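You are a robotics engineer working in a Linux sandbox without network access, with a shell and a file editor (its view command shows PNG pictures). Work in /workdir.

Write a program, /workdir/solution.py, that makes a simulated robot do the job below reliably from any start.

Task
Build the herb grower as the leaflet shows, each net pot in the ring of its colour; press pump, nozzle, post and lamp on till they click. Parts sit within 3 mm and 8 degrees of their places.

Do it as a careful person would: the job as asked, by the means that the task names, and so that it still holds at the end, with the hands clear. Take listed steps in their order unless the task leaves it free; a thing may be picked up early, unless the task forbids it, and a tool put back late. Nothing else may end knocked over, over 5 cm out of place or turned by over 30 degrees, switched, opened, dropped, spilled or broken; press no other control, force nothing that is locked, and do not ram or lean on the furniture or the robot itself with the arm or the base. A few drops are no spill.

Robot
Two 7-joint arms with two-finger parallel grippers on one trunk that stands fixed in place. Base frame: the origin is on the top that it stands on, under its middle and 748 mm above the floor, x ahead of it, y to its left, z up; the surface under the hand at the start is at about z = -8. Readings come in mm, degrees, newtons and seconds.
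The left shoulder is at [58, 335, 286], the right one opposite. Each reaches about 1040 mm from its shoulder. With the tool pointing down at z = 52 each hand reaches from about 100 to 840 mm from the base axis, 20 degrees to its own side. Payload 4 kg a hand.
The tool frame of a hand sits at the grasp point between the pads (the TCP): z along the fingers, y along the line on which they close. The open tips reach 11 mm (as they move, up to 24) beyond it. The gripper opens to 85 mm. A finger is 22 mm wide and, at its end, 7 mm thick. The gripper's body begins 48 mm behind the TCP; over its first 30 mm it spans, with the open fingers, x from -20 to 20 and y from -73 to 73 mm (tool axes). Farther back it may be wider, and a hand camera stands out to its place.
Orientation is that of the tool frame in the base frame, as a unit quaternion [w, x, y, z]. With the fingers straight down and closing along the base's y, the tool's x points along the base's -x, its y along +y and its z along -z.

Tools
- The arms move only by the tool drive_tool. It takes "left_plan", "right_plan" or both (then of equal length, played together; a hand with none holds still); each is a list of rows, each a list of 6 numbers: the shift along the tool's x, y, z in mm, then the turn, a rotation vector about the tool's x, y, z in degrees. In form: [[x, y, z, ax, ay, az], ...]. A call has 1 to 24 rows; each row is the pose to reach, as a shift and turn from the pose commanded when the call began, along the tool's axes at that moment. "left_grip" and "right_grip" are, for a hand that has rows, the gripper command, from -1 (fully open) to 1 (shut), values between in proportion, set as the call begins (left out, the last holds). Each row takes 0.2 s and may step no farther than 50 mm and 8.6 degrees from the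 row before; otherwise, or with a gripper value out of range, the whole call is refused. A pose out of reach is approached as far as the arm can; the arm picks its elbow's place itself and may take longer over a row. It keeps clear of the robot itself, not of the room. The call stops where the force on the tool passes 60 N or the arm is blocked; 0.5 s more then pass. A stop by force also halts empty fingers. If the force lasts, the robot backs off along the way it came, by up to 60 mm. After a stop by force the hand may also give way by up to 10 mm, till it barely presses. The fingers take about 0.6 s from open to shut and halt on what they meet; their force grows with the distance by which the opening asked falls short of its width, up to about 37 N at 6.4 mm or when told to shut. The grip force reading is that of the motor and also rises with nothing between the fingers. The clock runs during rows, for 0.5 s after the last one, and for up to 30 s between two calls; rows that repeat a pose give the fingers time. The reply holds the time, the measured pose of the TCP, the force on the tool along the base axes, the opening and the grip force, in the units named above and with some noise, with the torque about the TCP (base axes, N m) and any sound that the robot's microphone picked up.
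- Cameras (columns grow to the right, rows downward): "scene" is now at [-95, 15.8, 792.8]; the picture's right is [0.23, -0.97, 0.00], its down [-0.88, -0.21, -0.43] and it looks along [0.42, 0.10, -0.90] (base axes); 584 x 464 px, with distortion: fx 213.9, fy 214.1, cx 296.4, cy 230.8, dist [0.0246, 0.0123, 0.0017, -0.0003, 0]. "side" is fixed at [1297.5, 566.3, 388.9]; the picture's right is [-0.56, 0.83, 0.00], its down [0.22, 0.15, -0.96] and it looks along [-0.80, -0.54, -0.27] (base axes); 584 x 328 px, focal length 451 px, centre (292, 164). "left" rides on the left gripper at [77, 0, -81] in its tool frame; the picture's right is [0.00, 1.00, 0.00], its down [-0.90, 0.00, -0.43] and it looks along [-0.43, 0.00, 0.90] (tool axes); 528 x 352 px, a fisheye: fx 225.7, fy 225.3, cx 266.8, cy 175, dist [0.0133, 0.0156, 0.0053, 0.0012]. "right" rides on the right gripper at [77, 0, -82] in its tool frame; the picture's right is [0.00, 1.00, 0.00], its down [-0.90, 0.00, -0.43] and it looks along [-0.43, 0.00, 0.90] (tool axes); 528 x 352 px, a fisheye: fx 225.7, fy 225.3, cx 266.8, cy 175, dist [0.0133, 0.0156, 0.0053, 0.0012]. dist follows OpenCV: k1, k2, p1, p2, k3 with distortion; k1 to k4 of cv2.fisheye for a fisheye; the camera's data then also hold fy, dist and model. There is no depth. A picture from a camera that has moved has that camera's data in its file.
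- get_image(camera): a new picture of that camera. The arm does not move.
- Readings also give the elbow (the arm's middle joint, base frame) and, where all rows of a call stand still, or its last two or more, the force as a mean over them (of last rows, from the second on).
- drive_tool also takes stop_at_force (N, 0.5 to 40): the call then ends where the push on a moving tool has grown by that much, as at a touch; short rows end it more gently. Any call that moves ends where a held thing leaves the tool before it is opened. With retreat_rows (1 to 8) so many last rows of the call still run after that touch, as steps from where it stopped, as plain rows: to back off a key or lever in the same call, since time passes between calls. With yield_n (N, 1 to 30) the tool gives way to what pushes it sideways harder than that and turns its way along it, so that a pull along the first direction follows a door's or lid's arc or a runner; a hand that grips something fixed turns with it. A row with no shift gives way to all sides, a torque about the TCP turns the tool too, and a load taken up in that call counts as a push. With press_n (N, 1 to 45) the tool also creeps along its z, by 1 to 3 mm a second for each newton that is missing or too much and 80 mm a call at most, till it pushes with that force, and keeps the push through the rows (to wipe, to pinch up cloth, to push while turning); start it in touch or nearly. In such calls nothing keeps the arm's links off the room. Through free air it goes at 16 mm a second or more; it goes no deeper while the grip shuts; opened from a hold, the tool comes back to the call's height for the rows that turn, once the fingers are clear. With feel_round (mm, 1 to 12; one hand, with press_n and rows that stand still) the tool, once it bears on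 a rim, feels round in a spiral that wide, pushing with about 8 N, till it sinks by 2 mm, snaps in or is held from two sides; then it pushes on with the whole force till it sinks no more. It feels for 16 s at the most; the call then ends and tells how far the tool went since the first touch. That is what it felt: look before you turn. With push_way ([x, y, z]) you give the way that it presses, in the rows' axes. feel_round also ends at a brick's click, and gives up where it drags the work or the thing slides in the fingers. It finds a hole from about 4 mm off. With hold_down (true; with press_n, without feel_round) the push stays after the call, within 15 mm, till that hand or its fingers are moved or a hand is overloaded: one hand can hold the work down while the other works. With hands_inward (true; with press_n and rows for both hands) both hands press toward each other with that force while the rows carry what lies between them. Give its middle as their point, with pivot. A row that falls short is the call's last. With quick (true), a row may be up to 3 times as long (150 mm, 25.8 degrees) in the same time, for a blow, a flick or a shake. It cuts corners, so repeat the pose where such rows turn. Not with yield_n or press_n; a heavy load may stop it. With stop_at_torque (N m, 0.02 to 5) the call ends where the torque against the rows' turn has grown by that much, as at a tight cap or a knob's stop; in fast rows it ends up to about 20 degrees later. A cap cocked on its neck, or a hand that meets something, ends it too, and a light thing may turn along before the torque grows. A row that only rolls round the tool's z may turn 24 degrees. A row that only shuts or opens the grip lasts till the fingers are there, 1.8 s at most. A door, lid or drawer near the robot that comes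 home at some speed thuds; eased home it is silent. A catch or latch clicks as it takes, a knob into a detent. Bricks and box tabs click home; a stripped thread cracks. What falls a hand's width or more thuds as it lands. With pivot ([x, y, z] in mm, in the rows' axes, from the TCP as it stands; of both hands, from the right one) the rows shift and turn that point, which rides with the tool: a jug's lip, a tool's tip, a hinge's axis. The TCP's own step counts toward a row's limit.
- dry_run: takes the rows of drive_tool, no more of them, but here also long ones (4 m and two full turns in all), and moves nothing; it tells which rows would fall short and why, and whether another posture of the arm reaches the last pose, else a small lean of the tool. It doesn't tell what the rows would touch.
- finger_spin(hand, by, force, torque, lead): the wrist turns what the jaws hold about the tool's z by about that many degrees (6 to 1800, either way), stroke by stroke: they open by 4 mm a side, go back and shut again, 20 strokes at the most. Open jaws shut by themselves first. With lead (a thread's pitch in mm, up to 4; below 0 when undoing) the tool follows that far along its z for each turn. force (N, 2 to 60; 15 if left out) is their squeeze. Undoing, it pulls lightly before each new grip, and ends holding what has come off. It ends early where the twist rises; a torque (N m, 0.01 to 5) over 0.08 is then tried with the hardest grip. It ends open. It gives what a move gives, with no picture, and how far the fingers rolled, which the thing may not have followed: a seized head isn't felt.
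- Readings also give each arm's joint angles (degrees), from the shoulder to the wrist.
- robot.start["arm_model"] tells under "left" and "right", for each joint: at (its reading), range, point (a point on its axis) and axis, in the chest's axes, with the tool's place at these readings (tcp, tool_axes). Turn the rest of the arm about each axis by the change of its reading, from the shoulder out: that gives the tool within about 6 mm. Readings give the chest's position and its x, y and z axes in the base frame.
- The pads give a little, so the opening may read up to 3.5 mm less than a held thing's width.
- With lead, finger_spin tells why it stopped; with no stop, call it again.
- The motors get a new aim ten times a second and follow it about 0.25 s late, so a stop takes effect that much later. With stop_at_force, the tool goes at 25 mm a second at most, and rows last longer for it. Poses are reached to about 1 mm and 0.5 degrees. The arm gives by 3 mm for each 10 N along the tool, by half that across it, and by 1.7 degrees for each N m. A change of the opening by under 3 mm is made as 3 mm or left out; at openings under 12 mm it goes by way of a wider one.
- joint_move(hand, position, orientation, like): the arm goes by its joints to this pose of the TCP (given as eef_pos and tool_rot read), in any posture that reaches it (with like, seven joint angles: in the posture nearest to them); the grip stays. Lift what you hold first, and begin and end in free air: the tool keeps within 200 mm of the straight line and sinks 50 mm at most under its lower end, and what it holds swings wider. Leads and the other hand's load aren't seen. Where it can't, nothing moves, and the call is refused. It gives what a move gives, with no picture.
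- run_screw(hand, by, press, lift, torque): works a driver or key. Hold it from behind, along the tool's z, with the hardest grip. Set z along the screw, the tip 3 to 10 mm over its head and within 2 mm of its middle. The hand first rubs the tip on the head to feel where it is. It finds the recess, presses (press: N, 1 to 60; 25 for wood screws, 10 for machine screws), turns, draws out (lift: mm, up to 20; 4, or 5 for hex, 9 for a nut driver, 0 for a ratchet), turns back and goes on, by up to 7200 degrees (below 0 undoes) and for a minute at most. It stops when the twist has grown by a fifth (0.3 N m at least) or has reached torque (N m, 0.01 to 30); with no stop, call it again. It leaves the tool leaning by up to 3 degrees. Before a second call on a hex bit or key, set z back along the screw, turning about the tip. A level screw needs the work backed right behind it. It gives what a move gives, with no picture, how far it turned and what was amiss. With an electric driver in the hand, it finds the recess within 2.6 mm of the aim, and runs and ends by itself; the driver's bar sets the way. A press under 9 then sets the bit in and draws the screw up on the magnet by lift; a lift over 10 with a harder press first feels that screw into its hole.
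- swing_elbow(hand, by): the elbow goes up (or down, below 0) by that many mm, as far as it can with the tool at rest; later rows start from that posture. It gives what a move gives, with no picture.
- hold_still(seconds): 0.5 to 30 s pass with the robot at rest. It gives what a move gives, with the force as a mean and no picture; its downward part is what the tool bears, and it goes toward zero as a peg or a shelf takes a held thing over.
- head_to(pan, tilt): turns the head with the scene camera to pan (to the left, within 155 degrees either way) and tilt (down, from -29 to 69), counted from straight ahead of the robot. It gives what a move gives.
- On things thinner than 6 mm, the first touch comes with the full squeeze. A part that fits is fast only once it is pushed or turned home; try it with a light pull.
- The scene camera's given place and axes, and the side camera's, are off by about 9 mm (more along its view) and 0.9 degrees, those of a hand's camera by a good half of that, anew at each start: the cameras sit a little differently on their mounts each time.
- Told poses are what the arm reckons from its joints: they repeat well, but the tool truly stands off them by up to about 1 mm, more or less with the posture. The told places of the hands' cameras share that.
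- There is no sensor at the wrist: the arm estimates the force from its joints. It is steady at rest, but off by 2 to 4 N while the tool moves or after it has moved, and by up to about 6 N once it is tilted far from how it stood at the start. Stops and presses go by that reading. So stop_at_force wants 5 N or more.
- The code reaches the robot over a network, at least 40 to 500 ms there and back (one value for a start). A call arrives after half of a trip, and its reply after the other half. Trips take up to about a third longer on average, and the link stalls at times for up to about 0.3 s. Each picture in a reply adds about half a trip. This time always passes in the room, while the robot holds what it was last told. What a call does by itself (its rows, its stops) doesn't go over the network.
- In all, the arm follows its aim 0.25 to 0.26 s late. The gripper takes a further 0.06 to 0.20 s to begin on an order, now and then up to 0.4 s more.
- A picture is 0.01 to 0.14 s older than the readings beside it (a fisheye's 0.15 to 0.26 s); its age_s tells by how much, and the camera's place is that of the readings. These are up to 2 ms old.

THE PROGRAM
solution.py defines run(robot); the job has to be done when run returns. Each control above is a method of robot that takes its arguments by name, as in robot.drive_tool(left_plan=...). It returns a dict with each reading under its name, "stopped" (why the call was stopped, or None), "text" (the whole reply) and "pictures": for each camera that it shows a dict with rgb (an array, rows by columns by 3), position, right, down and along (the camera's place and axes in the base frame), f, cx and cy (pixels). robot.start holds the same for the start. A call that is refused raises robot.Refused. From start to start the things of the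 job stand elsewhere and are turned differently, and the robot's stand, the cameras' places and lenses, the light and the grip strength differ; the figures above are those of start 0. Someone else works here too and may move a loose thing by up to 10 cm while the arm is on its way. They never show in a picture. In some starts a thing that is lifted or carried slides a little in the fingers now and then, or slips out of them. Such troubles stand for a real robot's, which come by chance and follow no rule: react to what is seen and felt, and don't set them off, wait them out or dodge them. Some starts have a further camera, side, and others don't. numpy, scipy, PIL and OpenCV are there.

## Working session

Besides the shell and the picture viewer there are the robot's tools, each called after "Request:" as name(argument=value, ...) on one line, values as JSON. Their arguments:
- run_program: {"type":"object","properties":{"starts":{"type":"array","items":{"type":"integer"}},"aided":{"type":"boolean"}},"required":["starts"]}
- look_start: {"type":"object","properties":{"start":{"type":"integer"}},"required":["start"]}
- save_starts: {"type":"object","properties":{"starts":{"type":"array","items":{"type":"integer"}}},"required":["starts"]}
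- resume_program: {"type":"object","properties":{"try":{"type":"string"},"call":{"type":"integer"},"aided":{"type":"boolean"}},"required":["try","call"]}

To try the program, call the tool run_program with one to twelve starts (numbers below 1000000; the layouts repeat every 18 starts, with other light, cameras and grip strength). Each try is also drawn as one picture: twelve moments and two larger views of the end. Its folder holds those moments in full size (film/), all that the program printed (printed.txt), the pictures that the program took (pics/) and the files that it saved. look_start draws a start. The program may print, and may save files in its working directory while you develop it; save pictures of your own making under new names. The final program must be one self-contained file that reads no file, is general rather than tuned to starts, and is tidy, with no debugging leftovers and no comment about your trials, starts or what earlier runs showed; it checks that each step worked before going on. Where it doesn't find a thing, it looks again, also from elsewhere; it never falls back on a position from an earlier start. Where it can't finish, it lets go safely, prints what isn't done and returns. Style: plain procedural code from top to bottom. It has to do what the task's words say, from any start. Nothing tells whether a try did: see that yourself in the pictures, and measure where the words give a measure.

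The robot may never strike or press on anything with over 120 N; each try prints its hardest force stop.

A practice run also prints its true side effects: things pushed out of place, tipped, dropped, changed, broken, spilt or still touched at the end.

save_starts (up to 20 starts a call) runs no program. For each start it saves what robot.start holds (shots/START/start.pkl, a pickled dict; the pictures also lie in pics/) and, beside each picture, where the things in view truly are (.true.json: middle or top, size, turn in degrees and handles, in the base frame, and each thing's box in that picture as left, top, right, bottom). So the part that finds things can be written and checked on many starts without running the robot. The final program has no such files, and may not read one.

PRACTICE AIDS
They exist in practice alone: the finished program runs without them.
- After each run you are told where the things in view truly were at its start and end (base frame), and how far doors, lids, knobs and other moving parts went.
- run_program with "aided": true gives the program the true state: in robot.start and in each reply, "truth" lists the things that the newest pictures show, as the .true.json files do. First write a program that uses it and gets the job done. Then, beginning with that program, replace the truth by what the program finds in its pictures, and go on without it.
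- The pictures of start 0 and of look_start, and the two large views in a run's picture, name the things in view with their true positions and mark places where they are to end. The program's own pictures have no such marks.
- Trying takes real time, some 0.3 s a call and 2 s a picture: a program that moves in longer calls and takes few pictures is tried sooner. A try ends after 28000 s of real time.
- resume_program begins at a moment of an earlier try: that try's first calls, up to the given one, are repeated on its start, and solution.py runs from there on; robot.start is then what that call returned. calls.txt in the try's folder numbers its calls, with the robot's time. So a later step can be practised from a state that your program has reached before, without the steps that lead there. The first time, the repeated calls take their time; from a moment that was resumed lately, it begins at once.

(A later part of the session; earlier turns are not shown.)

```bash
cd /workdir && cat src/a_geometry.py src/b_models.py
```

```text
"""Builds the herb grower of the leaflet.

Every part has a small solid model. The hand cameras find the parts by colour and fit the
models to the edges in their pictures. Each step then plans a grip that clears the
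neighbours, measures the held part against its seat, sets it in by touch and looks at the
result. Lengths are in mm, angles in degrees, poses are 4 x 4 matrices in the base frame.
"""
from contextlib import suppress
from types import SimpleNamespace

import cv2
import numpy as np
from numpy.linalg import inv, norm
from scipy import ndimage
from scipy.optimize import linear_sum_assignment
from scipy.spatial.transform import Rotation

world = SimpleNamespace()       # the robot, its last reply and all that is known of the scene
UP = np.array([0.0, 0.0, 1.0])


# ---------------------------------------------------------------- geometry

def unit(v):
    return v / np.maximum(norm(v, axis=-1, keepdims=True), 1e-9)


def dot(a, b):
    return (a * b).sum(-1)


def angle(a, b):
    return np.degrees(np.arccos(np.clip(dot(a, b), -1, 1)))


def frame(position=(0, 0, 0), rotation=np.eye(3)):
    pose = np.eye(4)
    pose[:3, :3], pose[:3, 3] = rotation, position
    return pose


def turn(axis, degrees):
    return frame(rotation=Rotation.from_euler(axis, degrees, degrees=True).as_matrix())


def apply(pose, points):
    return np.asarray(points, float) @ pose[:3, :3].T + pose[:3, 3]


def raised(pose, height):
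    return frame(height * UP) @ pose


def nudged(pose, step):
    """The pose shifted by step[:3] and turned about its origin by step[3:] (radians)."""
    return frame(pose[:3, 3] + step[:3], Rotation.from_rotvec(step[3:]).as_matrix() @ pose[:3, :3])


def apart(a, b):
    return norm(a[:3, 3] - b[:3, 3])


def alike(a, b, within):
    """Whether poses agree within so many mm, with a degree counted as 1.5 mm."""
    return norm((a - b)[..., :3, :] * (60, 60, 60, 1), axis=(-2, -1)) < within


def swing_between(a, b):
    """The shortest turn from direction a to direction b, as a rotation vector."""
    return unit(np.cross(a, b)) * np.radians(angle(a, b))


def pointing(position, yaw, tilt=0):
    """A tool pose with the fingers down and the camera's side toward yaw, tilted that way."""
    return frame(position) @ turn('z', yaw) @ turn('x', 180) @ turn('y', tilt)


def grid(*axes):
    return np.stack(np.meshgrid(*axes, indexing='ij'), -1).reshape(-1, len(axes)).astype(float)


# ---------------------------------------------------------------- models of the parts

def outline(level, at):
    """The corners of a level: (z, radius), (z, half x, half y) or these and a shift in y."""
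    if len(level) == 2:
        turns = np.arange(24) * np.pi / 12
        corners = 1.005 * level[1] * np.c_[np.cos(turns), np.sin(turns)]
    else:
        corners = np.array([[1, -1], [1, 1], [-1, 1], [-1, -1]]) * level[1:3] + (0, sum(level[3:]))
    return np.c_[corners + at, np.full(len(corners), level[0])]


def body(colour, levels, at=(0, 0), rims=None, sides=True):
    """A stack of convex slices. Its edges are the rims of the levels and the upright sides."""
    corners = np.array([outline(level, at) for level in levels])
    following = np.roll(corners, -1, 1)
    along = following - corners
    normals = unit(np.cross(along[:-1] + along[1:], np.diff(corners, axis=0)))
    lid = np.broadcast_to(UP, corners[:1].shape)
    faces = np.r_[-lid, normals, lid]
    edges = np.stack([corners, following, faces[:-1], faces[1:]], 2)
    edges = edges if rims is None else edges[list(rims)]
    if sides:
        edges = np.r_[edges, np.stack([corners[:-1], corners[1:], np.roll(normals, 1, 1), normals], 2)]
    solids = [np.r_[np.c_[n, dot(n, c)], [[0, 0, -1, -low[0]], [0, 0, 1, high[0]]]]
              for n, c, low, high in zip(normals, corners, levels, levels[1:]) if high[0] > low[0]]
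    hubs = np.broadcast_to(corners.mean(1, keepdims=True), corners.shape)
    skin = []
    for across, up in [(0.5, 0.5)] if len(levels[0]) == 2 else grid((0.15, 0.5, 0.85), (0.25, 0.75)):
        rings = np.r_[hubs[:1], corners + across * along, hubs[-1:]]
        skin.append(np.stack([rings[:-1] + up * np.diff(rings, axis=0), faces], 2))
    return SimpleNamespace(colour=colour, edges=edges.reshape(-1, 4, 3), solids=solids, line=0,
                           skin=np.reshape(skin, (-1, 2, 3)), corners=corners.reshape(-1, 3))


def mark(colour, level, at=(0, 0), line=0):
    """A flat outline that faces up: a step in colour, or a bright (1) or dark (-1) line."""
    corners = outline(level, at)
    up = np.broadcast_to(UP, corners.shape)
    return SimpleNamespace(colour=colour, solids=[], line=line, corners=corners,
                           edges=np.stack([corners, np.roll(corners, -1, 0), up, up / 2], 1),
                           skin=np.stack([corners, up], 1))


def shape(pieces, spacing=2, luma=1.0, tint=None):
    """Joins pieces to a model.

    luma is how much brightness counts beside hue at its edges. With tint, only its outline
    is used, where that mix of red, green and blue drops.
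    """
    edges = np.concatenate([piece.edges for piece in pieces])
    counts = np.maximum(1, np.round(norm(edges[:, 1] - edges[:, 0], axis=1) / spacing)).astype(int)
    along = np.concatenate([(np.arange(count) + 0.5) / count for count in counts])[:, None]
    start, end, left, right = np.moveaxis(np.repeat(edges, counts, 0), 1, 0)
    lines = np.concatenate([[piece.line] * len(piece.edges) for piece in pieces])
    corners = np.concatenate([piece.corners for piece in pieces])
    centre = (corners.min(0) + corners.max(0)) / 2
    radius = norm(corners - centre, axis=1).max()
    colours = dict.fromkeys(piece.colour for piece in pieces if piece.colour)
    return SimpleNamespace(
        points=start + (end - start) * along, tangents=unit(end - start), left=left, right=right,
        sharp=dot(left, right) < 0.6, line=np.repeat(lines, counts), luma=luma, tint=tint,
        solids=[solid for piece in pieces for solid in piece.solids],
        bulk=[solid for p in pieces if p.colour in (None, pieces[0].colour) for solid in p.solids],
        skins={c: np.concatenate([p.skin for p in pieces if p.colour == c]) for c in colours},
        corners=corners, centre=centre, radius=radius, large=radius > 50)


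POT_COLOURS = ('purple', 'red', 'green', 'yellow')
RINGS = ((-60, 35), (60, 35), (-60, -27), (60, -27))
FLOAT_AT, FILTER_AT, CAP_AT, POST_AT = (0, 44), (-37.5, 0), (0, -36), (0, 85)
FLOOR, DECK_SEAT, DECK_TOP = 4, 61, 72

SHAPES = {
    'leaflet': shape([body('white', [(2, 210, 1), (259, 210, 1, 148)]),
                      body(None, [(0, 200, 95, 100), (250, 200, 20, 170)], rims=(), sides=False)], 10),
    'tank': shape([body('teal', [(0, 100, 70), (FLOOR, 100, 70)], rims=(), sides=False),
                   body('teal', [(0, 16.5, 14), (61.5, 16.5, 14)], POST_AT),
                   body(None, [(0, 16.5), (24.2, 16.5)], FLOAT_AT, rims=(), sides=False),
                   body(None, [(0, 37, 19.5), (10, 37, 19.5)], (-12.5, 0), rims=(), sides=False),
                   mark(None, (24.4, 16), FLOAT_AT, 1), mark(None, (11.3, 23, 18), line=1),
                   mark(None, (61.5, 14.8, 11.9), POST_AT, 1)]
                  + [body('teal', [(0, x, y), (67.4, x, y)], (s * (100 - x), s * (70 - y)), sides=False)
                     for x, y in ((100, 1.5), (1.5, 70)) for s in (-1, 1)], 4, tint=(-2.5, 2.5, 0)),
    'deck': shape([body('white', [(7, 100, 70), (11, 100, 70)], rims=(1,), sides=False),
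                   body(None, [(0, 96, 66), (7, 96, 66)], rims=(), sides=False),
                   body('teal', [(11, 5, 19.5), (27, 5, 19.5)], (0, 6.4)),
                   mark(None, (11, 5.5), FLOAT_AT), mark(None, (11, 12.7), CAP_AT)]
                  + [mark(None, (11, 15.7), at) for at in RINGS]
                  + [mark(None, (11, 24.4), at, -1) for at in RINGS], 4),
    'lamp': shape([body('teal', [(0, 85, 25), (14.4, 85, 25)], (0, -82)),
                   body('teal', [(6.6, 12, 24), (21.1, 12, 24)], (0, -33.5)),
                   body('teal', [(0, 12.2, 9.6), (22.4, 12.2, 9.6)])], 3, 0.3),
    'post': shape([body('metal', [(0, 13, 10), (177, 13, 10)]),
                   body('dark', [(177, 9, 6), (193.6, 9, 6)])], 3),
    'pump': shape([body('dark', [(0, 21, 16), (30.6, 21, 16)]), body('dark', [(30.6, 4.5), (43.5, 4.5)]),
                   mark(None, (43.5, 2.6))]),
    'filter': shape([body('blue', [(0, 9, 17), (32, 9, 17)])]),
    'nozzle': shape([body('orange', [(0, 9.1), (14.8, 9.1), (14.8, 14), (22.6, 14)])]),
    'cap': shape([body('dark', [(0, 11.5), (7.9, 12), (7.9, 17), (19.5, 17)])]),
    'float': shape([body('white', [(0, 12), (3, 13.4), (21.6, 13.4), (21.6, 3.1), (66, 3.1)]),
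                    body('red', [(66, 4), (80, 4)])]),
    'pellet': shape([body('brown', [(0, 8.5), (24, 11.4), (50.7, 11.3)])]),
    'dome': shape([body('white', [(0, 21.1), (19.4, 21), (26.1, 19.5), (31, 12.3)])], 2, 0.5),
    **{colour + ' pot': shape([body(colour, [(0, 12), (31.6, 15.3), (31.6, 20.9), (34.7, 20.9),
                                             (34.7, 17.3), (42.4, 17.3), (43.8, 16.1)]),
                               mark(None, (43.8, 13.1))]) for colour in POT_COLOURS}}


def tip_reach(gap):
    """How far the finger tips stand beyond the TCP at this opening."""
    return np.sqrt(57.5 ** 2 - (gap / 2 - 5.7) ** 2) - 33.1


def hand_boxes(gap):
    """The hand as boxes in the tool frame: the ranges of x, y and z. The pads come first."""
    g, t = gap / 2, tip_reach(gap)
    finger = [(11, g, g + 7.5, t - 38, t), (7, g + 7.5, g + 12.5, t - 40, t - 6),
              (19.5, g, g + 14, t - 62, t - 38), (13.5, g, g + 32, t - 62, t - 44)]
    boxes = [[(-x, x), sorted((s * near, s * far)), (back, front)]
             for x, near, far, back, front in finger for s in (-1, 1)]
    return boxes + [[(-20, 20), (-56 - g / 2.5, 56 + g / 2.5), (-100, -52)],
                    [(-45, 45), (-45, 45), (-150, -72)], [(35, 102), (-25, 25), (-125, -68)],
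                    [(-62, 55), (-55, 55), (-360, -135)]]


def fingers_shape(gap):
    """What the hand's own camera sees of it. Only the pads' far edges and tips serve as edges."""
    model = shape([body(None, [(level, np.ptp(x) / 2, np.ptp(y) / 2) for level in z],
                        (np.mean(x), np.mean(y)), rims=(1,) if number < 2 else (), sides=number < 2)
                   for number, (x, y, z) in enumerate(hand_boxes(gap)[:9])], tint=(-1, 0, 1))
    model.left[model.points[:, 0] > 5] = 0
    return model


def entry(solids, starts, ends, grow=0.0):
    """The share of each line from start to end at which it enters a solid; inf if it doesn't."""
    first = np.full(len(ends), np.inf)
    for planes in solids:
        outside = starts @ planes[:, :3].T - planes[:, 3] - grow
        nearing = (starts - ends) @ planes[:, :3].T + 1e-9
        crossing = outside / nearing
        enters = np.where(nearing > 0, crossing, 0).max(1, initial=0)
        leaves = np.where(nearing < 0, crossing, 1).min(1, initial=1)
        first = np.where(enters < leaves, np.minimum(first, enters), first)
    return first


def tops(solids, pose, places):
    """The height of the solids' top over each place (x, y); -inf beside them."""
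    starts, ends = [apply(inv(pose), np.c_[places, np.full(len(places), z)]) for z in (500, -500)]
    return 500 - 1000 * entry(solids, starts, ends)


def middle(thing):
    return apply(thing.pose, SHAPES[thing.kind].centre)
```

```bash
cd /workdir && cat src/c_motion.py src/d_edges.py
```

```text
# ---------------------------------------------------------------- arms

SIDES = {'left': 1, 'right': -1}
UPPER_ARM, FOREARM, WRIST_TO_TCP = 420.8, 314.4, 309.5


def note(reply):
    """Keeps the newest readings, and counts the joints that have clicked and not come off again."""
    world.reply = reply
    heard = str(reply.get('heard'))
    world.clicks += heard.count('snap') - heard.count('pop')


def tool_pose(hand):
    w, x, y, z = world.reply[hand + '_tool_rot']
    return frame(world.reply[hand + '_eef_pos'], Rotation.from_quat([x, y, z, w]).as_matrix())


def opening(hand):
    return world.reply[hand + '_finger_gap']


def force(hand):
    return np.array(world.reply[hand + '_force'], float)


def posture(hand, poses):
    """How the arm stands at these tool poses with its elbow up."""
    shoulder = np.array([60, 330 * SIDES[hand], 286.0])
    x, y, z, tcp = np.moveaxis(np.asarray(poses)[..., :3, :], -1, 0)
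    wrist = tcp - WRIST_TO_TCP * z
    span, way = norm(wrist - shoulder, axis=-1), unit(wrist - shoulder)
    reach = np.clip(span, 120, 734)[..., None]
    along = (UPPER_ARM ** 2 - FOREARM ** 2 + reach ** 2) / (2 * reach)
    side = unit(np.cross(UP, way))
    elbow = shoulder + along * way + np.sqrt(UPPER_ARM ** 2 - along ** 2) * np.cross(way, side)
    fore = unit(wrist - elbow)
    return SimpleNamespace(
        span=span, shoulder=shoulder, elbow=elbow, wrist=wrist, bend=angle(fore, z),
        out=norm((wrist - shoulder)[..., :2], axis=-1),
        heading=np.degrees(np.arctan2(way[..., 1], way[..., 0])),
        flank=np.degrees(np.arctan2(dot(z, side), dot(z, np.cross(side, fore)))),
        roll=-np.degrees(np.arctan2(dot(fore, y), dot(fore, x))))


def strain(hand, poses):
    """0 where the arm stands at ease, 1 and more where it comes too near a limit."""
    arm = posture(hand, poses)
    return np.max([(arm.span - 660) / 62, (340 - arm.span) / 60, (220 - arm.out) / 90,
                   (arm.bend - 98) / 13, (32 - arm.bend) / 15, (abs(arm.flank) - 80) / 40,
                   (abs(arm.roll) - 105) / 52], axis=0).clip(0)


def glide(hand, start, end, step=45):
    """Rows from pose to pose, turning the way round that the wrist allows."""
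    swings = [swing_between(-UP, pose[:3, 2]) for pose in (start, end)]
    xs = [Rotation.from_rotvec(-s).apply(pose[:3, 0]) for s, pose in zip(swings, (start, end))]
    first, last = [np.degrees(np.arctan2(x[1], x[0])) for x in xs]
    ways = []
    for extra in (0, -360, 360):
        spin = (last - first + 180) % 360 - 180 + extra
        turning = abs(spin) + np.degrees(norm(swings[1] - swings[0]))
        count = int(max(apart(start, end) / step, turning / 8.3)) + 1
        parts = np.r_[np.arange(0.5, count), count] / count
        rows = [nudged(pointing(start[:3, 3], first + spin * f),
                       np.r_[(end - start)[:3, 3] * f, swings[0] * (1 - f) + swings[1] * f])
                for f in parts]
        if extra == 0 and turning < 15 and apart(start, end) < 200:
            return rows
        roll = world.reply[hand + '_joint angles'][6] * SIDES[hand]
        roll = np.unwrap(np.r_[roll, posture(hand, rows).roll], period=360)
        ways.append((max(abs(roll[-1]), 180), rows))
    return min(ways, key=lambda way: way[0])[1]


def drive(hand, poses, gap=None, **options):
    """Plays the poses as rows, with the fingers set to gap. False if the call was stopped."""
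    if gap is not None:
        options[hand + '_grip'] = float(np.clip(1 - gap / 42.5, -1, 1))
    start = tool_pose(hand)
    for first in range(0, len(poses), 24):
        steps = inv(start) @ np.array(poses[first:first + 24])
        rows = np.c_[steps[:, :3, 3], Rotation.from_matrix(steps[:, :3, :3]).as_rotvec(degrees=True)]
        note(world.robot.drive_tool(**{hand + '_plan': rows.tolist()}, **options))
        if world.reply['stopped']:
            return False
        start = start @ steps[-1]
    return True


def move(hand, pose, gap=None, step=45):
    """A straight move through free air that ends at rest. True if the tool got there."""
    return drive(hand, glide(hand, tool_pose(hand), pose, step) + [pose], gap) and alike(tool_pose(hand), pose, 8)


def move_exactly(hand, pose, gap=None):
    """A move with what is left over trimmed off. The arm aims in whole millimetres."""
    move(hand, pose, gap, 20)
    rest = np.round((pose - tool_pose(hand))[:3, 3] * (0.9, 0.9, 0))
    if 0 < norm(rest) < 8:
        drive(hand, 2 * [frame(rest) @ tool_pose(hand)])
    return alike(tool_pose(hand), pose, 5)


def set_fingers(hand, gap):
    drive(hand, [tool_pose(hand)], gap)


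def twisted(hand):
    """Whether shoulder or wrist is turned the other way round from what posture() expects."""
    joints = world.reply[hand + '_joint angles']
    heading = posture(hand, tool_pose(hand)).heading
    return abs(joints[0] + SIDES[hand] * heading) > 85 or abs(joints[4]) > 150 or joints[5] < 0


def lift_elbow(hand):
    """Brings the elbow back to the top of its circle, where posture() expects it."""
    off = posture(hand, tool_pose(hand)).elbow - world.reply[hand + '_elbow']
    if norm(off) > 70 and off[2] > 4:
        with suppress(world.robot.Refused):
            note(world.robot.swing_elbow(hand=hand, by=float(off[2] + 15)))


# ---------------------------------------------------------------- pictures and model fitting

WOOD = np.array([165.0, 133.0, 100.0])      # pictures are balanced so that the table has this colour
COLOURS = {     # hue, saturation and value after balancing
    'teal': ((85, 180), (0.11, 0.55), (10, 400)), 'green': ((80, 140), (0.36, 2), (25, 400)),
    'blue': ((195, 240), (0.3, 2), (25, 400)), 'purple': ((255, 320), (0.25, 2), (20, 400)),
    'red': ((-20, 13), (0.4, 2), (30, 400)), 'yellow': ((38, 62), (0.55, 2), (40, 400)),
    'orange': ((16, 33), (0.55, 2), (110, 999)), 'brown': ((10, 25.5), (0.2, 0.6), (20, 140)),
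    'dark': ((-99, 400), (-1, 0.24), (-99, 105)), 'white': ((-99, 400), (-1, 0.22), (105, 400)),
    'metal': ((-99, 400), (-1, 0.25), (75, 400)), 'wood': ((24, 40), (0.2, 0.53), (50, 400))}


def make_view(hand, picture, tool, gap):
    axes = Rotation.from_matrix(np.array([picture[k] for k in ('right', 'down', 'along')]).T)
    view = SimpleNamespace(
        hand=hand, rgb=np.asarray(picture['rgb'], np.float32), tool=tool, gap=gap, colours={},
        told=frame(picture['position'], axes.as_matrix()), fingers=fingers_shape(gap),
        focal=np.array([picture['f'], picture['fy']]), dist=np.r_[1, picture['dist']][::-1],
        centre=np.array([picture['cx'], picture['cy']]) - 0.5, light=WOOD[1], loads=[])
    pixels = project(view, grid(range(100, 620, 15), range(-500, 500, 15), [world.table]))
    rgb = sample(view.rgb, pixels[None])
    hue, saturation, value = cv2.cvtColor(rgb, cv2.COLOR_RGB2HSV)[0].T
    wood = in_picture(view, pixels) & (abs(hue - 32) < 16) & (abs(saturation - 0.37) < 0.2) & (value > 60)
    if wood.sum() > 30:
        table = np.median(rgb[0, wood], axis=0)
        view.light = table[1]
        world.casts[hand].append(table / table[1])
    return view


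def take_view(hand):
    picture = world.robot.get_image(camera=hand)['pictures'][hand]
    view = make_view(hand, picture, tool_pose(hand), opening(hand))
    if world.held[hand]:
        view.loads = [(SHAPES[world.held[hand].thing.kind], view.tool @ world.held[hand].pose)]
    return view


def balanced(view):
    """The picture as hue, saturation and value, free of the camera's cast and exposure."""
    cast = np.median(world.casts[view.hand] or [WOOD / WOOD[1]], axis=0)
    rgb = cv2.GaussianBlur(view.rgb, (0, 0), 0.7) * np.float32(WOOD / cast / view.light)
    hsv = cv2.cvtColor(rgb, cv2.COLOR_RGB2HSV)
    hsv[..., 0] = (hsv[..., 0] + 30) % 360 - 30
    return hsv


def colour_map(view, colour):
    """How well each pixel fits the colour, from 0 to 255."""
    if not view.colours:
        channels = cv2.split(balanced(view))
        for name, ranges in COLOURS.items():
            fits = [np.minimum(c - low, high - c) / soft
                    for c, (low, high), soft in zip(channels, ranges, (6, 0.1, 30))]
            view.colours[name] = np.uint8(255 * (np.min(fits, axis=0) + 0.5).clip(0, 1))
    return view.colours[colour]


def camera(view):
    return view.told @ world.mount[view.hand]


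def project(view, points):
    local = apply(inv(camera(view)), points)
    aside = np.hypot(local[..., :1], local[..., 1:2]) + 1e-9
    off_axis = np.arctan2(aside, local[..., 2:])
    return local[..., :2] * (off_axis * np.polyval(view.dist, off_axis ** 2) / aside) * view.focal + view.centre


def in_picture(view, pixels):
    inside = ((pixels > 5) & (pixels < np.array(view.rgb.shape[1::-1]) - 6)).all(-1)
    return inside & (norm(pixels - view.centre, axis=-1) < 1.09 * view.focal[0])


def sample(image, pixels, method=cv2.INTER_LINEAR):
    return cv2.remap(image, np.asarray(pixels, np.float32), None, method)


def shade(view, points, colour):
    return sample(colour_map(view, colour), project(view, points)[None])[0] / 255


def unhidden(view, points, others):
    """Which points the camera sees past its own fingers and the other things."""
    eye = camera(view)[:3, 3]
    seen = in_picture(view, project(view, points))
    rays = unit(points - eye)
    for model, pose in [(view.fingers, view.tool)] + view.loads + [(SHAPES[o.kind], o.pose) for o in others]:
        toward = apply(pose, model.centre) - eye
        near = seen & (toward @ toward - (rays @ toward) ** 2 < (model.radius + 2) ** 2)
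        if near.any():
            back = inv(pose)
            seen[near] = np.isinf(entry(model.solids, apply(back, eye), apply(back, points[near]), 1.2))
    return seen


def visible_edges(model, pose, view, others):
    """The numbers of the edge points that show in the view. others=None: nothing hides them."""
    eye = apply(inv(pose), camera(view)[:3, 3])
    toward = unit(eye - model.points)
    left, right = dot(toward, model.left), dot(toward, model.right)
    outer = (model.line == 0) & (model.tint is not None)
    index = np.flatnonzero((left * right < 0) | (model.sharp & ~outer & (np.minimum(left, right) > 0.08)))
    ends = (model.points - 200 * outer[:, None] * toward)[index]
    index = index[np.isinf(entry(model.solids, eye, ends, -0.1))]
    return index if others is None else index[unhidden(view, apply(pose, model.points[index]), others)]


def find_edges(model, pose, view, index, reach):
    """Looks across each edge point, up to reach pixels far, for the edge in the picture."""
    points = apply(pose, model.points[index])
    pixels = project(view, points + np.r_[np.zeros((1, 3)), 0.1 * np.eye(3)][:, None])
    slopes = 10 * (pixels[1:] - pixels[0])
    along = unit(np.einsum('jni,nj->ni', slopes, model.tangents[index] @ pose[:3, :3].T))
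    across = along[:, ::-1] * (1, -1)
    gain = np.einsum('ni,jni->nj', across, slopes)
    outward = np.sign(dot(gain, (model.left + model.right)[index] @ pose[:3, :3].T))
    steps = np.arange(-reach - 2.5, reach + 2.6, 0.5)
    spots = pixels[0][:, None] + steps[:, None] * across[:, None]
    rgb = sum(sample(view.rgb, spots + k * along[:, None], cv2.INTER_CUBIC) for k in (-0.7, 0.7)) / 2
    change = (rgb[:, 5:-3] - rgb[:, 3:-5]) / 2 + (rgb[:, 6:-2] - rgb[:, 2:-6]) / 4
    if model.tint is None:
        strength = norm(change - (1 - model.luma) * change.mean(2, keepdims=True), axis=2) / model.luma ** 0.5
    else:
        strength = -outward[:, None] * (change @ model.tint)
    grey = rgb.sum(2)
    ridge = (2 * grey[:, 4:-4] + grey[:, 3:-5] + grey[:, 5:-3]
             - grey[:, :-8] - grey[:, 1:-7] - grey[:, 8:] - grey[:, 7:-1]) / 8
    line = model.line[index, None]
    strength = np.where(line, line * ridge, strength).clip(0)
    before, at, after, steps = strength[:, :-2], strength[:, 1:-1], strength[:, 2:], steps[5:-5]
    merit = ((at >= before) & (at > after)) * np.sqrt(at) * np.exp(-0.85 * (steps / reach) ** 2)
    best = np.arange(len(index)), merit.argmax(1)
    before, at, after, found = before[best], at[best], after[best], merit[best] > 0
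    offset = steps[best[1]] + 0.25 * (before - after) / np.minimum(before - 2 * at + after, -1e-6)
    return SimpleNamespace(points=points, gain=gain, offset=offset * found,
                           weight=found * at ** 2 / (at ** 2 + 10 ** 2),
                           swell=outward * (norm(model.right[index], axis=1) > 0.9))


def trusted(edges, reach):
    return edges.weight / (1 + (edges.offset / (0.4 * reach)) ** 2) ** 2


def fit(kind, pose, views, others, spread, reaches=(4, 3, 2, 2), axes=np.eye(3)):
    """Moves the pose till the model's edges lie on those in the views.

    spread tells how far it may be off along and about the axes, in mm and degrees.
    """
    model = SHAPES[kind]
    hub = frame(model.centre)
    prior = np.diag(np.r_[spread[:3], np.radians(spread[3:]), 0.3].clip(1e-5) ** -2.0)
    indices = [visible_edges(model, pose, view, others) for view in views]
    total = np.zeros(7)
    for reach in reaches:
        matrix, vector = prior.copy(), -prior @ total
        for view, index in zip(views, indices):
            if len(index) > 4:
                edges = find_edges(model, pose, view, index, reach)
                turning = np.cross(edges.points - apply(pose, model.centre), edges.gain)
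                rows = np.c_[edges.gain @ axes, turning @ axes, edges.swell]
                weighted = rows.T * trusted(edges, reach) * min(3, 150 / len(index))
                matrix, vector = matrix + weighted @ rows, vector + weighted @ (edges.offset - total[6] * edges.swell)
        step = np.linalg.solve(matrix, vector)
        total += step
        pose = nudged(pose @ hub, np.r_[axes @ step[:3], axes @ step[3:6]]) @ inv(hub)
    return pose


def calibrate(views, things, reaches):
    """Fits the cameras' mounts, the table's height and the things on it to all views at once."""
    sights = []
    for view in views:
        pads = SimpleNamespace(pose=view.tool)
        sights.append((view, None, pads, view.fingers, visible_edges(view.fingers, view.tool, view, None)))
        for number, thing in enumerate(things):
            model = SHAPES[thing.kind]
            sights.append((view, number, thing, model, visible_edges(model, thing.pose, view, besides(thing))))
    spread = np.r_[np.tile([4, 4, 7, 0.01, 0.01, 0.01], 2), 20, np.tile([20, 20, 0.1], len(things))]
    total = np.zeros(len(spread))
    for reach in reaches:
        matrix, vector = np.diag(spread ** -2.0), -total / spread ** 2
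        for view, number, thing, model, index in sights:
            if len(index) < 8:
                continue
            edges, eye = find_edges(model, thing.pose, view, index, reach), camera(view)
            columns = np.arange(6) + 6 * list(SIDES).index(view.hand)
            rows = -np.c_[edges.gain @ eye[:3, :3], np.cross(edges.points - eye[:3, 3], edges.gain) @ eye[:3, :3]]
            if number is not None:
                columns = np.r_[columns, 13 + 3 * number + np.arange(2), 12, 15 + 3 * number]
                rows = np.c_[rows, edges.gain, np.cross(edges.points - thing.pose[:3, 3], edges.gain)[:, 2]]
            weighted = rows.T * trusted(edges, reach) * (0.3 if number is None else 1)
            matrix[np.ix_(columns, columns)] += weighted @ rows
            vector[columns] += weighted @ edges.offset
        step = np.linalg.solve(matrix, vector)
        total += step
        for hand, change in zip(SIDES, step[:12].reshape(2, 6)):
            world.mount[hand] = world.mount[hand] @ nudged(frame(), change)
        world.table += step[12]
        for thing, (x, y, yaw) in zip(things, step[13:].reshape(-1, 3)):
            thing.pose = nudged(thing.pose, np.array([x, y, step[12], 0, 0, yaw]))


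def calibrate_by_fingers(views):
    """A first correction of each mount, from the pads against the blend of all backgrounds."""
    for hand in SIDES:
        own = [view for view in views if view.hand == hand]
        blend = SimpleNamespace(**{**vars(own[0]), 'rgb': np.median([view.rgb for view in own], axis=0)})
        calibrate([blend], [], (24, 24, 16, 12, 8, 5, 3))


def besides(*things):
    """All things whose place is known, but for these."""
    return [t for t in world.things if t.pose is not None and not any(t is other for other in things)]
```

```bash
cd /workdir && cat src/e_find.py
```

```text
# ---------------------------------------------------------------- finding the parts

CELL = 3
MAP_X, MAP_Y = np.arange(0, 1044, CELL), np.arange(-660, 756, CELL)
ROUND = ('nozzle', 'cap', 'float', 'pellet', 'dome', 'pot')
RESTS = {       # the ways in which a part can rest other than upright, as turns about its own axes
    'pump': [('x', 90), ('y', 90), ('x', 133)], 'post': [('x', 90), ('y', 90)],
    'filter': [('y', 90), ('x', 90)], 'nozzle': [('y', 72), ('y', 180)],
    'cap': [('y', 90), ('y', 180)], 'float': [('y', 92)], 'pellet': [('y', 88), ('y', 180)],
    'dome': [('y', 90), ('y', 180)], 'pot': [('y', 74), ('y', 180)]}
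ON_TABLE = np.array([8, 8, 0, 0, 0, 15])
ANYHOW = np.array([8, 8, 4, 6, 6, 15])
FAINT, SEEN, PLAIN = 0.25, 0.38, 0.55       # grades of a match


def family(kind):
    return kind.split()[-1]


def rests(kind):
    return [frame()] + [turn(*way) for way in RESTS.get(family(kind), [])]


def resting(kind, attitude, place, floor):
    """The pose of a part that is turned so, with its middle over place, standing on floor."""
    model = SHAPES[kind]
    x, y = np.asarray(place) - apply(attitude, model.centre)[:2]
    return frame((x, y, floor - apply(attitude, model.corners)[:, 2].min())) @ attitude


def match(kind, pose, views, others):
    """How well edges and colours in the views bear out the pose, from 0 to 1; None if hidden."""
    model = SHAPES[kind]
    marks, ways, shades, whole = [], [], {colour: [0.55] * 3 for colour in model.skins}, 0
    for view in views:
        index = visible_edges(model, pose, view, None)
        whole = max(whole, len(index))
        index = index[unhidden(view, apply(pose, model.points[index]), others)]
        if len(index) < 5:
            continue
        edges = find_edges(model, pose, view, index, 2)
        slack = np.hypot(0.7, 0.5 * norm(edges.gain, axis=1))
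        marks += list(edges.weight * np.exp(-0.5 * (edges.offset / slack) ** 2))
        ways += list(unit(edges.gain[:, :2]))
        eye = apply(inv(pose), camera(view)[:3, 3])
        for colour, skin in model.skins.items():
            points = skin[dot(unit(eye - skin[:, 0]), skin[:, 1]) > 0.4, 0]
            points = apply(pose, points[np.isinf(entry(model.solids, eye, points, -0.1))])
            points = points[unhidden(view, points, others)]
            if len(points):
                shades[colour] += list(np.maximum(shade(view, points, colour), 0.35 - 0.35 * shade(view, points, 'wood')))
    if len(marks) < max(8, 0.2 * whole):
        return None
    ways, ballast = np.array(ways), 5 * np.eye(2)       # edges of every direction have to agree
    share = np.linalg.det((ways.T * marks) @ ways + np.mean(marks) * ballast) / np.linalg.det(ways.T @ ways + ballast)
    return float(np.sqrt(share) * min(1, np.mean([np.mean(values) for values in shades.values()]) / 0.6))


def outlet_turned(pose, views, others):
    """The pump looks alike from four sides. Turns its pose to the side on which the outlet shows."""
    hub, box = frame((0, 0, 15.3)), SHAPES['pump'].solids[:1]
    twins = [pose @ hub @ turn('x', quarter) @ inv(hub) for quarter in range(0, 360, 90)]
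    votes = [2, 0, 0, 0]
    for number, twin in enumerate(twins):
        tip = apply(twin, grid((-2, 2), (-2, 2), (35, 38, 41)))
        for view in views:
            eye = camera(view)[:3, 3]
            beside = np.isinf(entry(box, apply(inv(twin), eye), apply(inv(twin), 2 * tip - eye), 1.5))
            shown = beside & unhidden(view, tip, others) & (tip[:, 2] > world.table)
            votes[number] += shown @ (shade(view, tip, 'dark') - shade(view, tip, 'wood') - 0.2)
    return twins[np.argmax(votes)]


def overhead(views, height):
    """For each colour a map of how well the views agree on it at this height."""
    others, size = besides(), (len(MAP_X), len(MAP_Y))
    points = grid(MAP_X[::4] + 1.5 * CELL, MAP_Y[::4] + 1.5 * CELL, [height])
    sums, weights = {colour: np.zeros(size, np.float32) for colour in COLOURS}, 0.05
    for view in views:
        weight = unhidden(view, points, others) * (400 / norm(points - camera(view)[:3, 3], axis=1)) ** 3
        coarse = np.float32(np.c_[project(view, points), weight]).reshape(size[0] // 4, -1, 3)
        fine = cv2.resize(coarse, size[::-1])
        pixels, weight = fine[..., :2].copy(), fine[..., 2].copy()
        weights = weights + weight
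        for colour in sums:
            sums[colour] += weight * sample(colour_map(view, colour), pixels)
    return {colour: total / weights / 255 for colour, total in sums.items()}


def guesses(kind, attitude, floor, views, maps, count):
    """Poses at which the part's footprint fills a patch of its colour, at count places at most."""
    model = SHAPES[kind]
    half = int(model.radius / CELL) + 9
    steps = CELL * np.arange(-half, half + 1)
    top = tops(model.bulk, resting(kind, attitude, (0, 0), 0), grid(steps, steps)).reshape(len(steps), -1)
    inside = np.isfinite(top)
    rim = ndimage.binary_dilation(inside, iterations=8 if model.large else 4) & ~inside
    stencil = np.float32(inside / inside.sum() - rim / rim.sum())
    height = 8 * round((floor + min(0.6 * np.percentile(top[inside], 90), 32)) / 8)
    if height not in maps:
        maps[height] = overhead(views, height)
    layer = maps[height][next(iter(model.skins))] ** (3 if model.large else 1.5)
    spins = family(kind) in ROUND and abs(attitude[2, 2]) > 0.99
    yaws = np.arange(0, 360, 360 if spins else 5 if model.large else 15)
    scores = np.zeros((len(yaws), *layer.shape), np.uint8)
    for score, yaw in zip(scores, yaws):
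        turned = ndimage.rotate(stencil, yaw, reshape=False, order=1)
        score[:] = 255 * cv2.filter2D(layer, -1, turned, borderType=cv2.BORDER_CONSTANT).clip(0, 1)
    poses, near = [], int(0.6 * model.radius / CELL)
    for _ in range(count):
        corner = np.array(np.unravel_index(scores.argmax(), scores.shape)[1:]).clip(near) - near
        patch = scores[:, corner[0]:corner[0] + 2 * near + 1, corner[1]:corner[1] + 2 * near + 1]
        least = max(30, 0.8 * patch.max())
        while patch.max() > least:
            k, i, j = np.unravel_index(patch.argmax(), patch.shape)
            place = MAP_X[corner[0] + i], MAP_Y[corner[1] + j]
            poses.append(resting(kind, turn('z', yaws[k]) @ attitude, place, floor))
            patch[abs((yaws - yaws[k] + 180) % 360 - 180) < 40] = 0
        patch[:] = 0
    return poses


def nearest_views(views, point, count):
    showing = [view for view in views if unhidden(view, point[None], [])[0]] or views
    return sorted(showing, key=lambda view: norm(camera(view)[:3, 3] - point))[:count]


def find(kinds, views, upset=False):
    """Looks in the views for those things of these kinds whose place is not known.

    With upset they may lie in any way, also in the tank, on other parts or in a seat.
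    """
    maps = {}
    for kind in dict.fromkeys(kinds):
        missing = [thing for thing in lost() if thing.kind == kind]
        model, starts, candidates = SHAPES[kind], [], []
        floors = [DECK_SEAT] if kind == 'deck' else [] if kind in ('tank', 'leaflet') else [10, DECK_TOP]
        for number, attitude in enumerate(rests(kind) if missing else []):
            usual = number == 0 or (kind in ('pump', 'post') and number < 3)
            for floor in [0] + floors if upset else [0] if usual else []:
                poses = guesses(kind, attitude, world.table + floor, views, maps, len(missing) + 2)
                starts += [(pose, 1 if usual else 0.92) for pose in poses]
        if missing and upset:
            starts += [(thing.last_pose, 1.1) for thing in missing]
            starts += [(place(seat), 1) for seat in world.steps
                       if family(seat.kind) == family(kind) and seat.base.pose is not None]
        for pose, odds in starts:
            near = nearest_views(views, apply(pose, model.centre), 6)
            pose = fit(kind, pose, near, besides(), ON_TABLE, (12, 8, 6, 4) if model.large else (5, 3))
            pose = fit(kind, pose, near, besides(), ANYHOW if upset and floors else ON_TABLE, (4, 3, 2, 2))
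            candidates.append((odds * (match(kind, pose, near, besides()) or 0), pose, near))
        for _, pose, near in sorted(candidates, key=lambda candidate: -candidate[0]):
            if missing and not overlaps(kind, pose) and (match(kind, pose, near, besides()) or 0) > FAINT:
                set_pose(missing.pop(), outlet_turned(pose, near, besides()) if kind == 'pump' else pose)


def best_fit(kind, starts, views, others, spread, axes=np.eye(3), enough=PLAIN):
    """The match and pose of the best fit; the other starts are tried if the first isn't enough."""
    best = None, starts[0]
    for number, start in enumerate(starts):
        pose = fit(kind, start, views, others, spread, (6, 4, 3, 2, 2), axes)
        score = match(kind, pose, views, others)
        if number == 0 and (score is None or score > enough):
            return score, pose
        if number == 0 or (score or 0) > best[0] + 0.05:
            best = score, pose
    return best


def track(thing, views, spread=(3, 3, 0, 0, 0, 4)):
    """Follows a thing that is near its last place. Returns the match, which is 1 if it is hidden."""
    starts = [frame(shift) @ thing.pose for shift in grid((0, -7, 7), (0, -7, 7), [0])]
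    score, pose = best_fit(thing.kind, starts, views, besides(thing), np.array(spread))
    if score is not None and score > SEEN:
        set_pose(thing, outlet_turned(pose, views, besides(thing)) if thing.kind == 'pump' else pose)
    return 1 if score is None else score


def set_pose(thing, pose):
    """Notes where a thing is (None: unknown), and with it all that is built onto it."""
    thing.pose = pose
    if pose is not None:
        thing.last_pose = pose
    for other in world.things:
        if other.seat and other.seat.base is thing:
            set_pose(other, None if pose is None else pose @ other.seat.pose)


def place(seat):
    return seat.base.pose @ seat.pose


def named(kind):
    return next(thing for thing in world.things if thing.kind == kind)


def grower():
    """The part by which the grower is followed: the tank, and the deck once that covers it."""
    return named('deck') if named('tank').seat else named('tank')


def lost():
    held = [load.thing for load in world.held.values() if load]
    return [t for t in world.things if t.pose is None and not t.seat and not any(t is h for h in held)]


def ring_colours(views):
    """The colour that is printed round each hole of the deck."""
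    deck, hues = named('deck'), []
    for at in RINGS:
        ring, plate = [apply(deck.pose, outline((11, radius), at)) for radius in (24.4, 19.5)]
        ratios = [np.ones(3)]
        for view in nearest_views(views, middle(deck), 5):
            on, off = [sample(view.rgb, project(view, points)[None])[0] + 9 for points in (ring, plate)]
            ratios += list((on / off)[unhidden(view, ring, besides(deck))])
        hues.append(cv2.cvtColor(np.float32([[np.median(ratios, axis=0)]]), cv2.COLOR_RGB2HSV)[0, 0, 0])
    misfit = np.subtract.outer(hues, [np.mean(COLOURS[colour][0]) for colour in POT_COLOURS])
    return [POT_COLOURS[k] for k in linear_sum_assignment(abs((misfit + 180) % 360 - 180))[1]]


def overlaps(kind, pose):
    centre = apply(pose, SHAPES[kind].centre)
    return any(norm(middle(other) - centre) < 20 for other in besides() if not SHAPES[other.kind].large)
```

```bash
cd /workdir && cat src/f_plan.py
```

```text
# ---------------------------------------------------------------- planning grips

GRIPS = {       # yaw, width, point of contact, depth of the tips past it, their lowest z, greatest tilt
    'pump': [(90, 42, (0, 0, 20), 7, 3, 150), (0, 32, (0, 0, 22), 7, 3, 150)],
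    'nozzle': [(0, 28, (0, 0, 19), 9, 2, 30), (0, 28, (0, 0, 18), 3, 0, 180)],
    'float': [(0, 8, (0, 0, 73), 9, 0, 45), (0, 26.8, (0, 0, 13), 4, 2, 120)],
    'filter': [(0, 34, (0, 0, 25), 8, 2, 30), (0, 34, (0, 0, 18), 0, 0, 180), (90, 18, (0, 0, 18), 4, 0, 180)],
    'deck': [(90, 10, (0, 2, 20), 6.5, 13.5, 45)],
    'pot': [(0, 34.6, (0, 0, 39), 3.3, 35.7, 15), (0, 41, (0, 0, 33), 8, 0, 180)],
    'pellet': [(0, 22.6, (0, 0, 46), 5, 40, 30), (0, 22.6, (0, 0, 32), 2, 0, 180)],
    'dome': [(0, 42, (0, 0, 13), 7, 3, 180)],
    'cap': [(0, 34, (0, 0, 14), 4.5, 9.5, 22), (0, 34, (0, 0, 14), 3, 0, 180)],
    'post': [(0, 20, (0, 0, 163), 12, 0, 8), (90, 26, (0, 0, 163), 12, 0, 8),
             (90, 26, (0, 0, 115), 5, 0, 105), (0, 20, (0, 0, 115), 6, 0, 105),
             (90, 26, (0, 0, 135), -1, 0, 75)],
    'lamp': [(90, 24.8, (0, -3, 14), 8, 4, 45)]}
TILTS = (0, 8, 15, 22, 30, 45, 60, 75, 90, 105, 120, 135, 150, 180)
PRESS_ON = {'pump': (30.6, 15), 'nozzle': (22.6, 0), 'post': (193.6, 0), 'lamp': (22.4, 0)}     # z, opening
LET_FALL = {'pellet': 2}          # let go this far over the seat, as the fingers don't fit in
ROOMS = {1: 5, 2: 3, 3: 1.8, 5: 0.8, 8: 0.3, 13: 0}     # what it costs to have only so much room
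MAP_CORNER, MAP_SIZE = np.array([-300, -1000]), (1500, 2000)
REGRIP_COST = 3


def grips(kind):
    """The ways to hold a part: the tool's pose in the part's frame and the width."""
    ways = []
    for yaw, width, point, depth, lowest, most in GRIPS[family(kind)]:
        for tilt in sorted({sign * tilt for tilt in TILTS if tilt <= most for sign in (-1, 1)}):
            sine, cosine = abs(np.sin(np.radians(tilt))), np.cos(np.radians(tilt))
            above = SHAPES[kind].corners[:, 2].max() - point[2]
            if above * cosine > 50 and above * sine < 55:       # the part's top would meet the palm
                continue
            lift = max(0, lowest + 11 * sine + depth * cosine - point[2])
            for flip in (0, 180) if len(symmetries(kind)) == 1 else (0,):
                pose = raised(pointing(point, yaw + flip, tilt), lift) @ frame((0, 0, depth - tip_reach(width)))
                ways.append(SimpleNamespace(pose=pose, width=width))
    return ways


def symmetries(kind):
    step = 10 if family(kind) in ROUND else 360 if kind in ('deck', 'lamp') else 180
    return np.array([turn('z', yaw) for yaw in range(0, 360, step)])


def hand_points(gap):
    """Points on the surface of the hand, in the tool frame."""
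    clouds = []
    for number, box in enumerate(hand_boxes(gap)):
        spacing = 4.5 if number < 4 else 8 if number < 8 else 14 if number < 11 else 30
        points = grid(*[np.linspace(low, high, int((high - low) / spacing) + 2) for low, high in box])
        clouds.append(points[np.isclose(points[:, :, None], box).any((1, 2))])
    return np.concatenate(clouds)


def height_map(things):
    """The height of whatever stands on each square millimetre of the table."""
    heights = np.full(MAP_SIZE, world.table, np.float32)
    for x, y in [(0, 0), (60, 330), (60, -330)] - MAP_CORNER:       # the robot's own columns
        cv2.circle(heights, (int(y), int(x)), 60, 200, -1)
    for thing in things:
        corners = apply(thing.pose, SHAPES[thing.kind].corners)[:, :2] - MAP_CORNER
        (x0, y0), (x1, y1) = np.clip([corners.min(0), corners.max(0) + 2], 0, MAP_SIZE).astype(int)
        patch = heights[x0:x1, y0:y1]
        places = grid(range(x0, x1), range(y0, y1)) + MAP_CORNER
        patch[:] = np.maximum(patch, tops(SHAPES[thing.kind].solids, thing.pose, places).reshape(patch.shape))
    return heights


def widened(heights, margin):
    form = cv2.MORPH_ELLIPSE if margin < 15 else cv2.MORPH_RECT
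    return cv2.dilate(heights, cv2.getStructuringElement(form, (2 * margin + 1,) * 2))


def sunk(heights, points):
    """How far the deepest of each set of points lies under the height map."""
    cells = (points[..., :2] - MAP_CORNER + 0.5).astype(int).clip(0, np.array(MAP_SIZE) - 1)
    return (heights[cells[..., 0], cells[..., 1]] - points[..., 2]).max(-1)


def arm_sunk(heights, hand, tools):
    """How far the arm's links would dip into the height map at these tool poses."""
    arm = posture(hand, tools)
    links = np.r_[np.linspace(arm.wrist, arm.elbow, 6), np.linspace(arm.elbow, arm.shoulder, 9)[:-2]]
    return sunk(widened(heights, 55), np.moveaxis(links, 0, -2) - 72 * UP)


def rate_poses(heights, tools, widths):
    """For tool poses (..., grips, 4, 4): what each costs either hand, and the room round the fingers."""
    lean, slant = angle(tools[..., :3, 2], -UP), abs(tools[..., 2, 1])
    costs = []
    for hand in SIDES:
        effort = np.maximum(strain(hand, tools), strain(hand, raised(tools, 100)))
        free = (lean < 98) & (slant < 0.42) & (effort < 1) & (arm_sunk(heights, hand, tools) < 0)
        flat = np.diag([1, 1, 0.15, 1])
        failed = sum(alike(flat @ tools, flat @ pose, 28) for pose in world.failures[hand])
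        costs.append(np.where(free, 3 * effort ** 2 + lean / 40 + 10 * slant + 4 * failed, np.inf))
    room, crowding = np.zeros(lean.shape), np.full(lean.shape, np.inf)
    clear = np.isfinite(costs).any(0)
    clouds = {width: hand_points(width + 5) for width in set(widths)}
    for margin, cost in ROOMS.items():
        wide = widened(heights, margin)
        for index in zip(*np.nonzero(clear)):
            clear[index] = sunk(wide, apply(tools[index], clouds[widths[index[-1]]])) < -1
        room[clear], crowding[clear] = margin, cost
    return np.array(costs) + crowding, room


def free_spots(thing, heights, near):
    """A few roomy places on the table, not far from near."""
    cells = np.ix_(MAP_X - MAP_CORNER[0], MAP_Y - MAP_CORNER[1])
    room = CELL * ndimage.distance_transform_edt(world.table_top & (heights[cells] < world.table + 2)).ravel()
    places = grid(MAP_X, MAP_Y)
    reach = norm(np.c_[places[:, 0] - 60, abs(places[:, 1]) - 330], axis=1)
    merit = room.clip(0, 130) - 0.1 * norm(places - near[:2], axis=1) - 0.5 * (abs(reach - 440) - 100).clip(0)
    merit[room < min(SHAPES[thing.kind].radius, 100) + 20] = -np.inf
    spots = []
    while len(spots) < 4 and np.isfinite(merit.max()):
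        spots.append(places[merit.argmax()])
        merit[norm(places - spots[-1], axis=1) < 110] = -np.inf
    return spots


def plan_move(thing, seat, held=None):
    """How to take the thing to its seat, or else to a free spot from which it can go there.

    Without a seat it is only put out of the way. With held it is in that grip already.
    """
    kind, heights = thing.kind, height_map(besides(thing))
    ways = [SimpleNamespace(pose=inv(held.pose), width=held.width)] if held else grips(kind)
    holds, widths = np.array([way.pose for way in ways]), [way.width for way in ways]

    def rate(poses):
        return rate_poses(heights, np.array(poses)[..., None, :, :] @ holds, widths)

    turns = symmetries(kind)
    if held:
        taking = np.array([[[0 if hand == held.hand else np.inf]] for hand in SIDES])
        take_room = np.zeros((1, 1))
    else:
        taking, take_room = rate(thing.pose @ turns)
        taking += np.array([0.5 * (hand in world.parked) for hand in SIDES])[:, None, None]
    ends, ending, end_room = np.zeros((0, 4, 4)), taking[:, :0], take_room[:0]
    if seat:
        ends = raised(seat.base.pose @ seat.pose, LET_FALL.get(kind, 0)) @ turns
        ending, end_room = rate(ends)
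        lean = angle(holds[:, :3, 2], -UP)
        ending += np.where(lean < 32, lean / (3 if kind in PRESS_ON else 15), np.inf)
    seats = len(ends)

    def total():
        return taking.min(1, keepdims=True) + ending

    spots = free_spots(thing, heights, thing.last_pose[:3, 3])
    if spots and total().min(initial=np.inf) > REGRIP_COST + 1:
        stops = np.array([resting(kind, turn('z', yaw) @ attitude, spot, world.table) for spot in spots
                          for attitude in rests(kind)[:2] for yaw in range(0, 360, 30)])
        stops = stops[:, None] @ turns[::max(1, len(turns) // 2)]
        stopping, stop_room = rate(stops)
        lying = 2.0 * (stops[:, :1, 2, 2:3] < 0.9)
        onward, via = ending.min(1, initial=np.inf), stopping + lying
        for _ in range(2 if seat and not held else 0):      # up to two stops on the way
            leaving = (stopping + onward[:, None, None]).min((0, 2, 3))
            via = stopping + lying + REGRIP_COST + leaving[:, None, None]
            onward = np.minimum(onward, via.min((1, 2)))
        ends = np.r_[ends, stops.reshape(-1, 4, 4)]
        ending = np.concatenate([ending, via.reshape(2, -1, len(ways)) + 10 * bool(held)], 1)
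        end_room = np.r_[end_room, stop_room.reshape(-1, len(ways))]
    if np.isinf(total()).all():
        return None
    hand, end, way = np.unravel_index(total().argmin(), ending.shape)
    start = taking[hand, :, way].argmin()
    seat = seat if end < seats else None
    return SimpleNamespace(
        thing=thing, hand=list(SIDES)[hand], grip=turns[start] @ holds[way], width=widths[way], seat=seat,
        end=inv(seat.base.pose if seat else frame()) @ ends[end] @ inv(turns[start]), cost=total().min(),
        take_gap=widths[way] + 5 + take_room[start, way], end_gap=widths[way] + 5 + end_room[end, way])


def destination(plan):
    return plan.seat.base.pose @ plan.end if plan.seat else plan.end


def safe_heights(hand, poses, gap):
    """The heights of the TCP at which arm, hand and load pass over everything, for each pose."""
    held, heights = world.held[hand], height_map(besides())
    points = hand_points(gap)
    if held:
        points = np.r_[points, apply(held.pose, SHAPES[held.thing.kind].points)]
    ceiling = np.maximum(widened(heights, 16) + 14, world.table + 88)
    poses = np.array([raised(pose, sunk(ceiling, apply(pose, points))) for pose in poses])
    for _ in range(3):
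        poses[:, 2, 3] += arm_sunk(heights, hand, poses).clip(0, 50)
    return poses[:, 2, 3]


def plan_drag(thing):
    """How to pull a thing that no grip can reach into the open, with the finger tips on its top.

    Returns the hand, the tool's pose at the touch and the shift, or None.
    """
    model, heights = SHAPES[thing.kind], height_map(besides(thing))
    points = apply(thing.pose, model.points)
    places = middle(thing)[:2] + grid(*2 * [np.linspace(-0.3, 0.3, 5) * model.radius])
    spots = np.c_[places, tops(model.solids, thing.pose, places)]
    spot = spots[(spots[:, 2] - 0.15 * norm(places - middle(thing)[:2], axis=1)).argmax()]
    tools = np.array([raised(pointing(spot, yaw, tilt) @ frame((0, 0, -tip_reach(0))), 4 * abs(tilt) / 30)
                      for yaw, tilt in grid(range(0, 360, 15), (0, -15, 15, -30, 30))])
    shifts = [turn('z', yaw)[:3, 0] * 25 for yaw in range(0, 360, 20)]
    costs, _ = rate_poses(heights, np.array([tools] + [frame(shift) @ tools for shift in shifts]), [-5] * len(tools))
    room = ndimage.distance_transform_edt(heights < points[:, 2].min() + 5).clip(0, 20)
    crowding = [sum(sunk(-room, (points + part * shift)[:, None] * (1, 1, 0)).mean() for part in (0.3, 0.6, 1))
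                for shift in shifts]
    costs = costs[:, :1] + costs[:, 1:] + 3 * np.array(crowding)[:, None]
    hand, shift, tool = np.unravel_index(costs.argmin(), costs.shape)
    return (list(SIDES)[hand], tools[tool], shifts[shift]) if np.isfinite(costs.min()) else None
```

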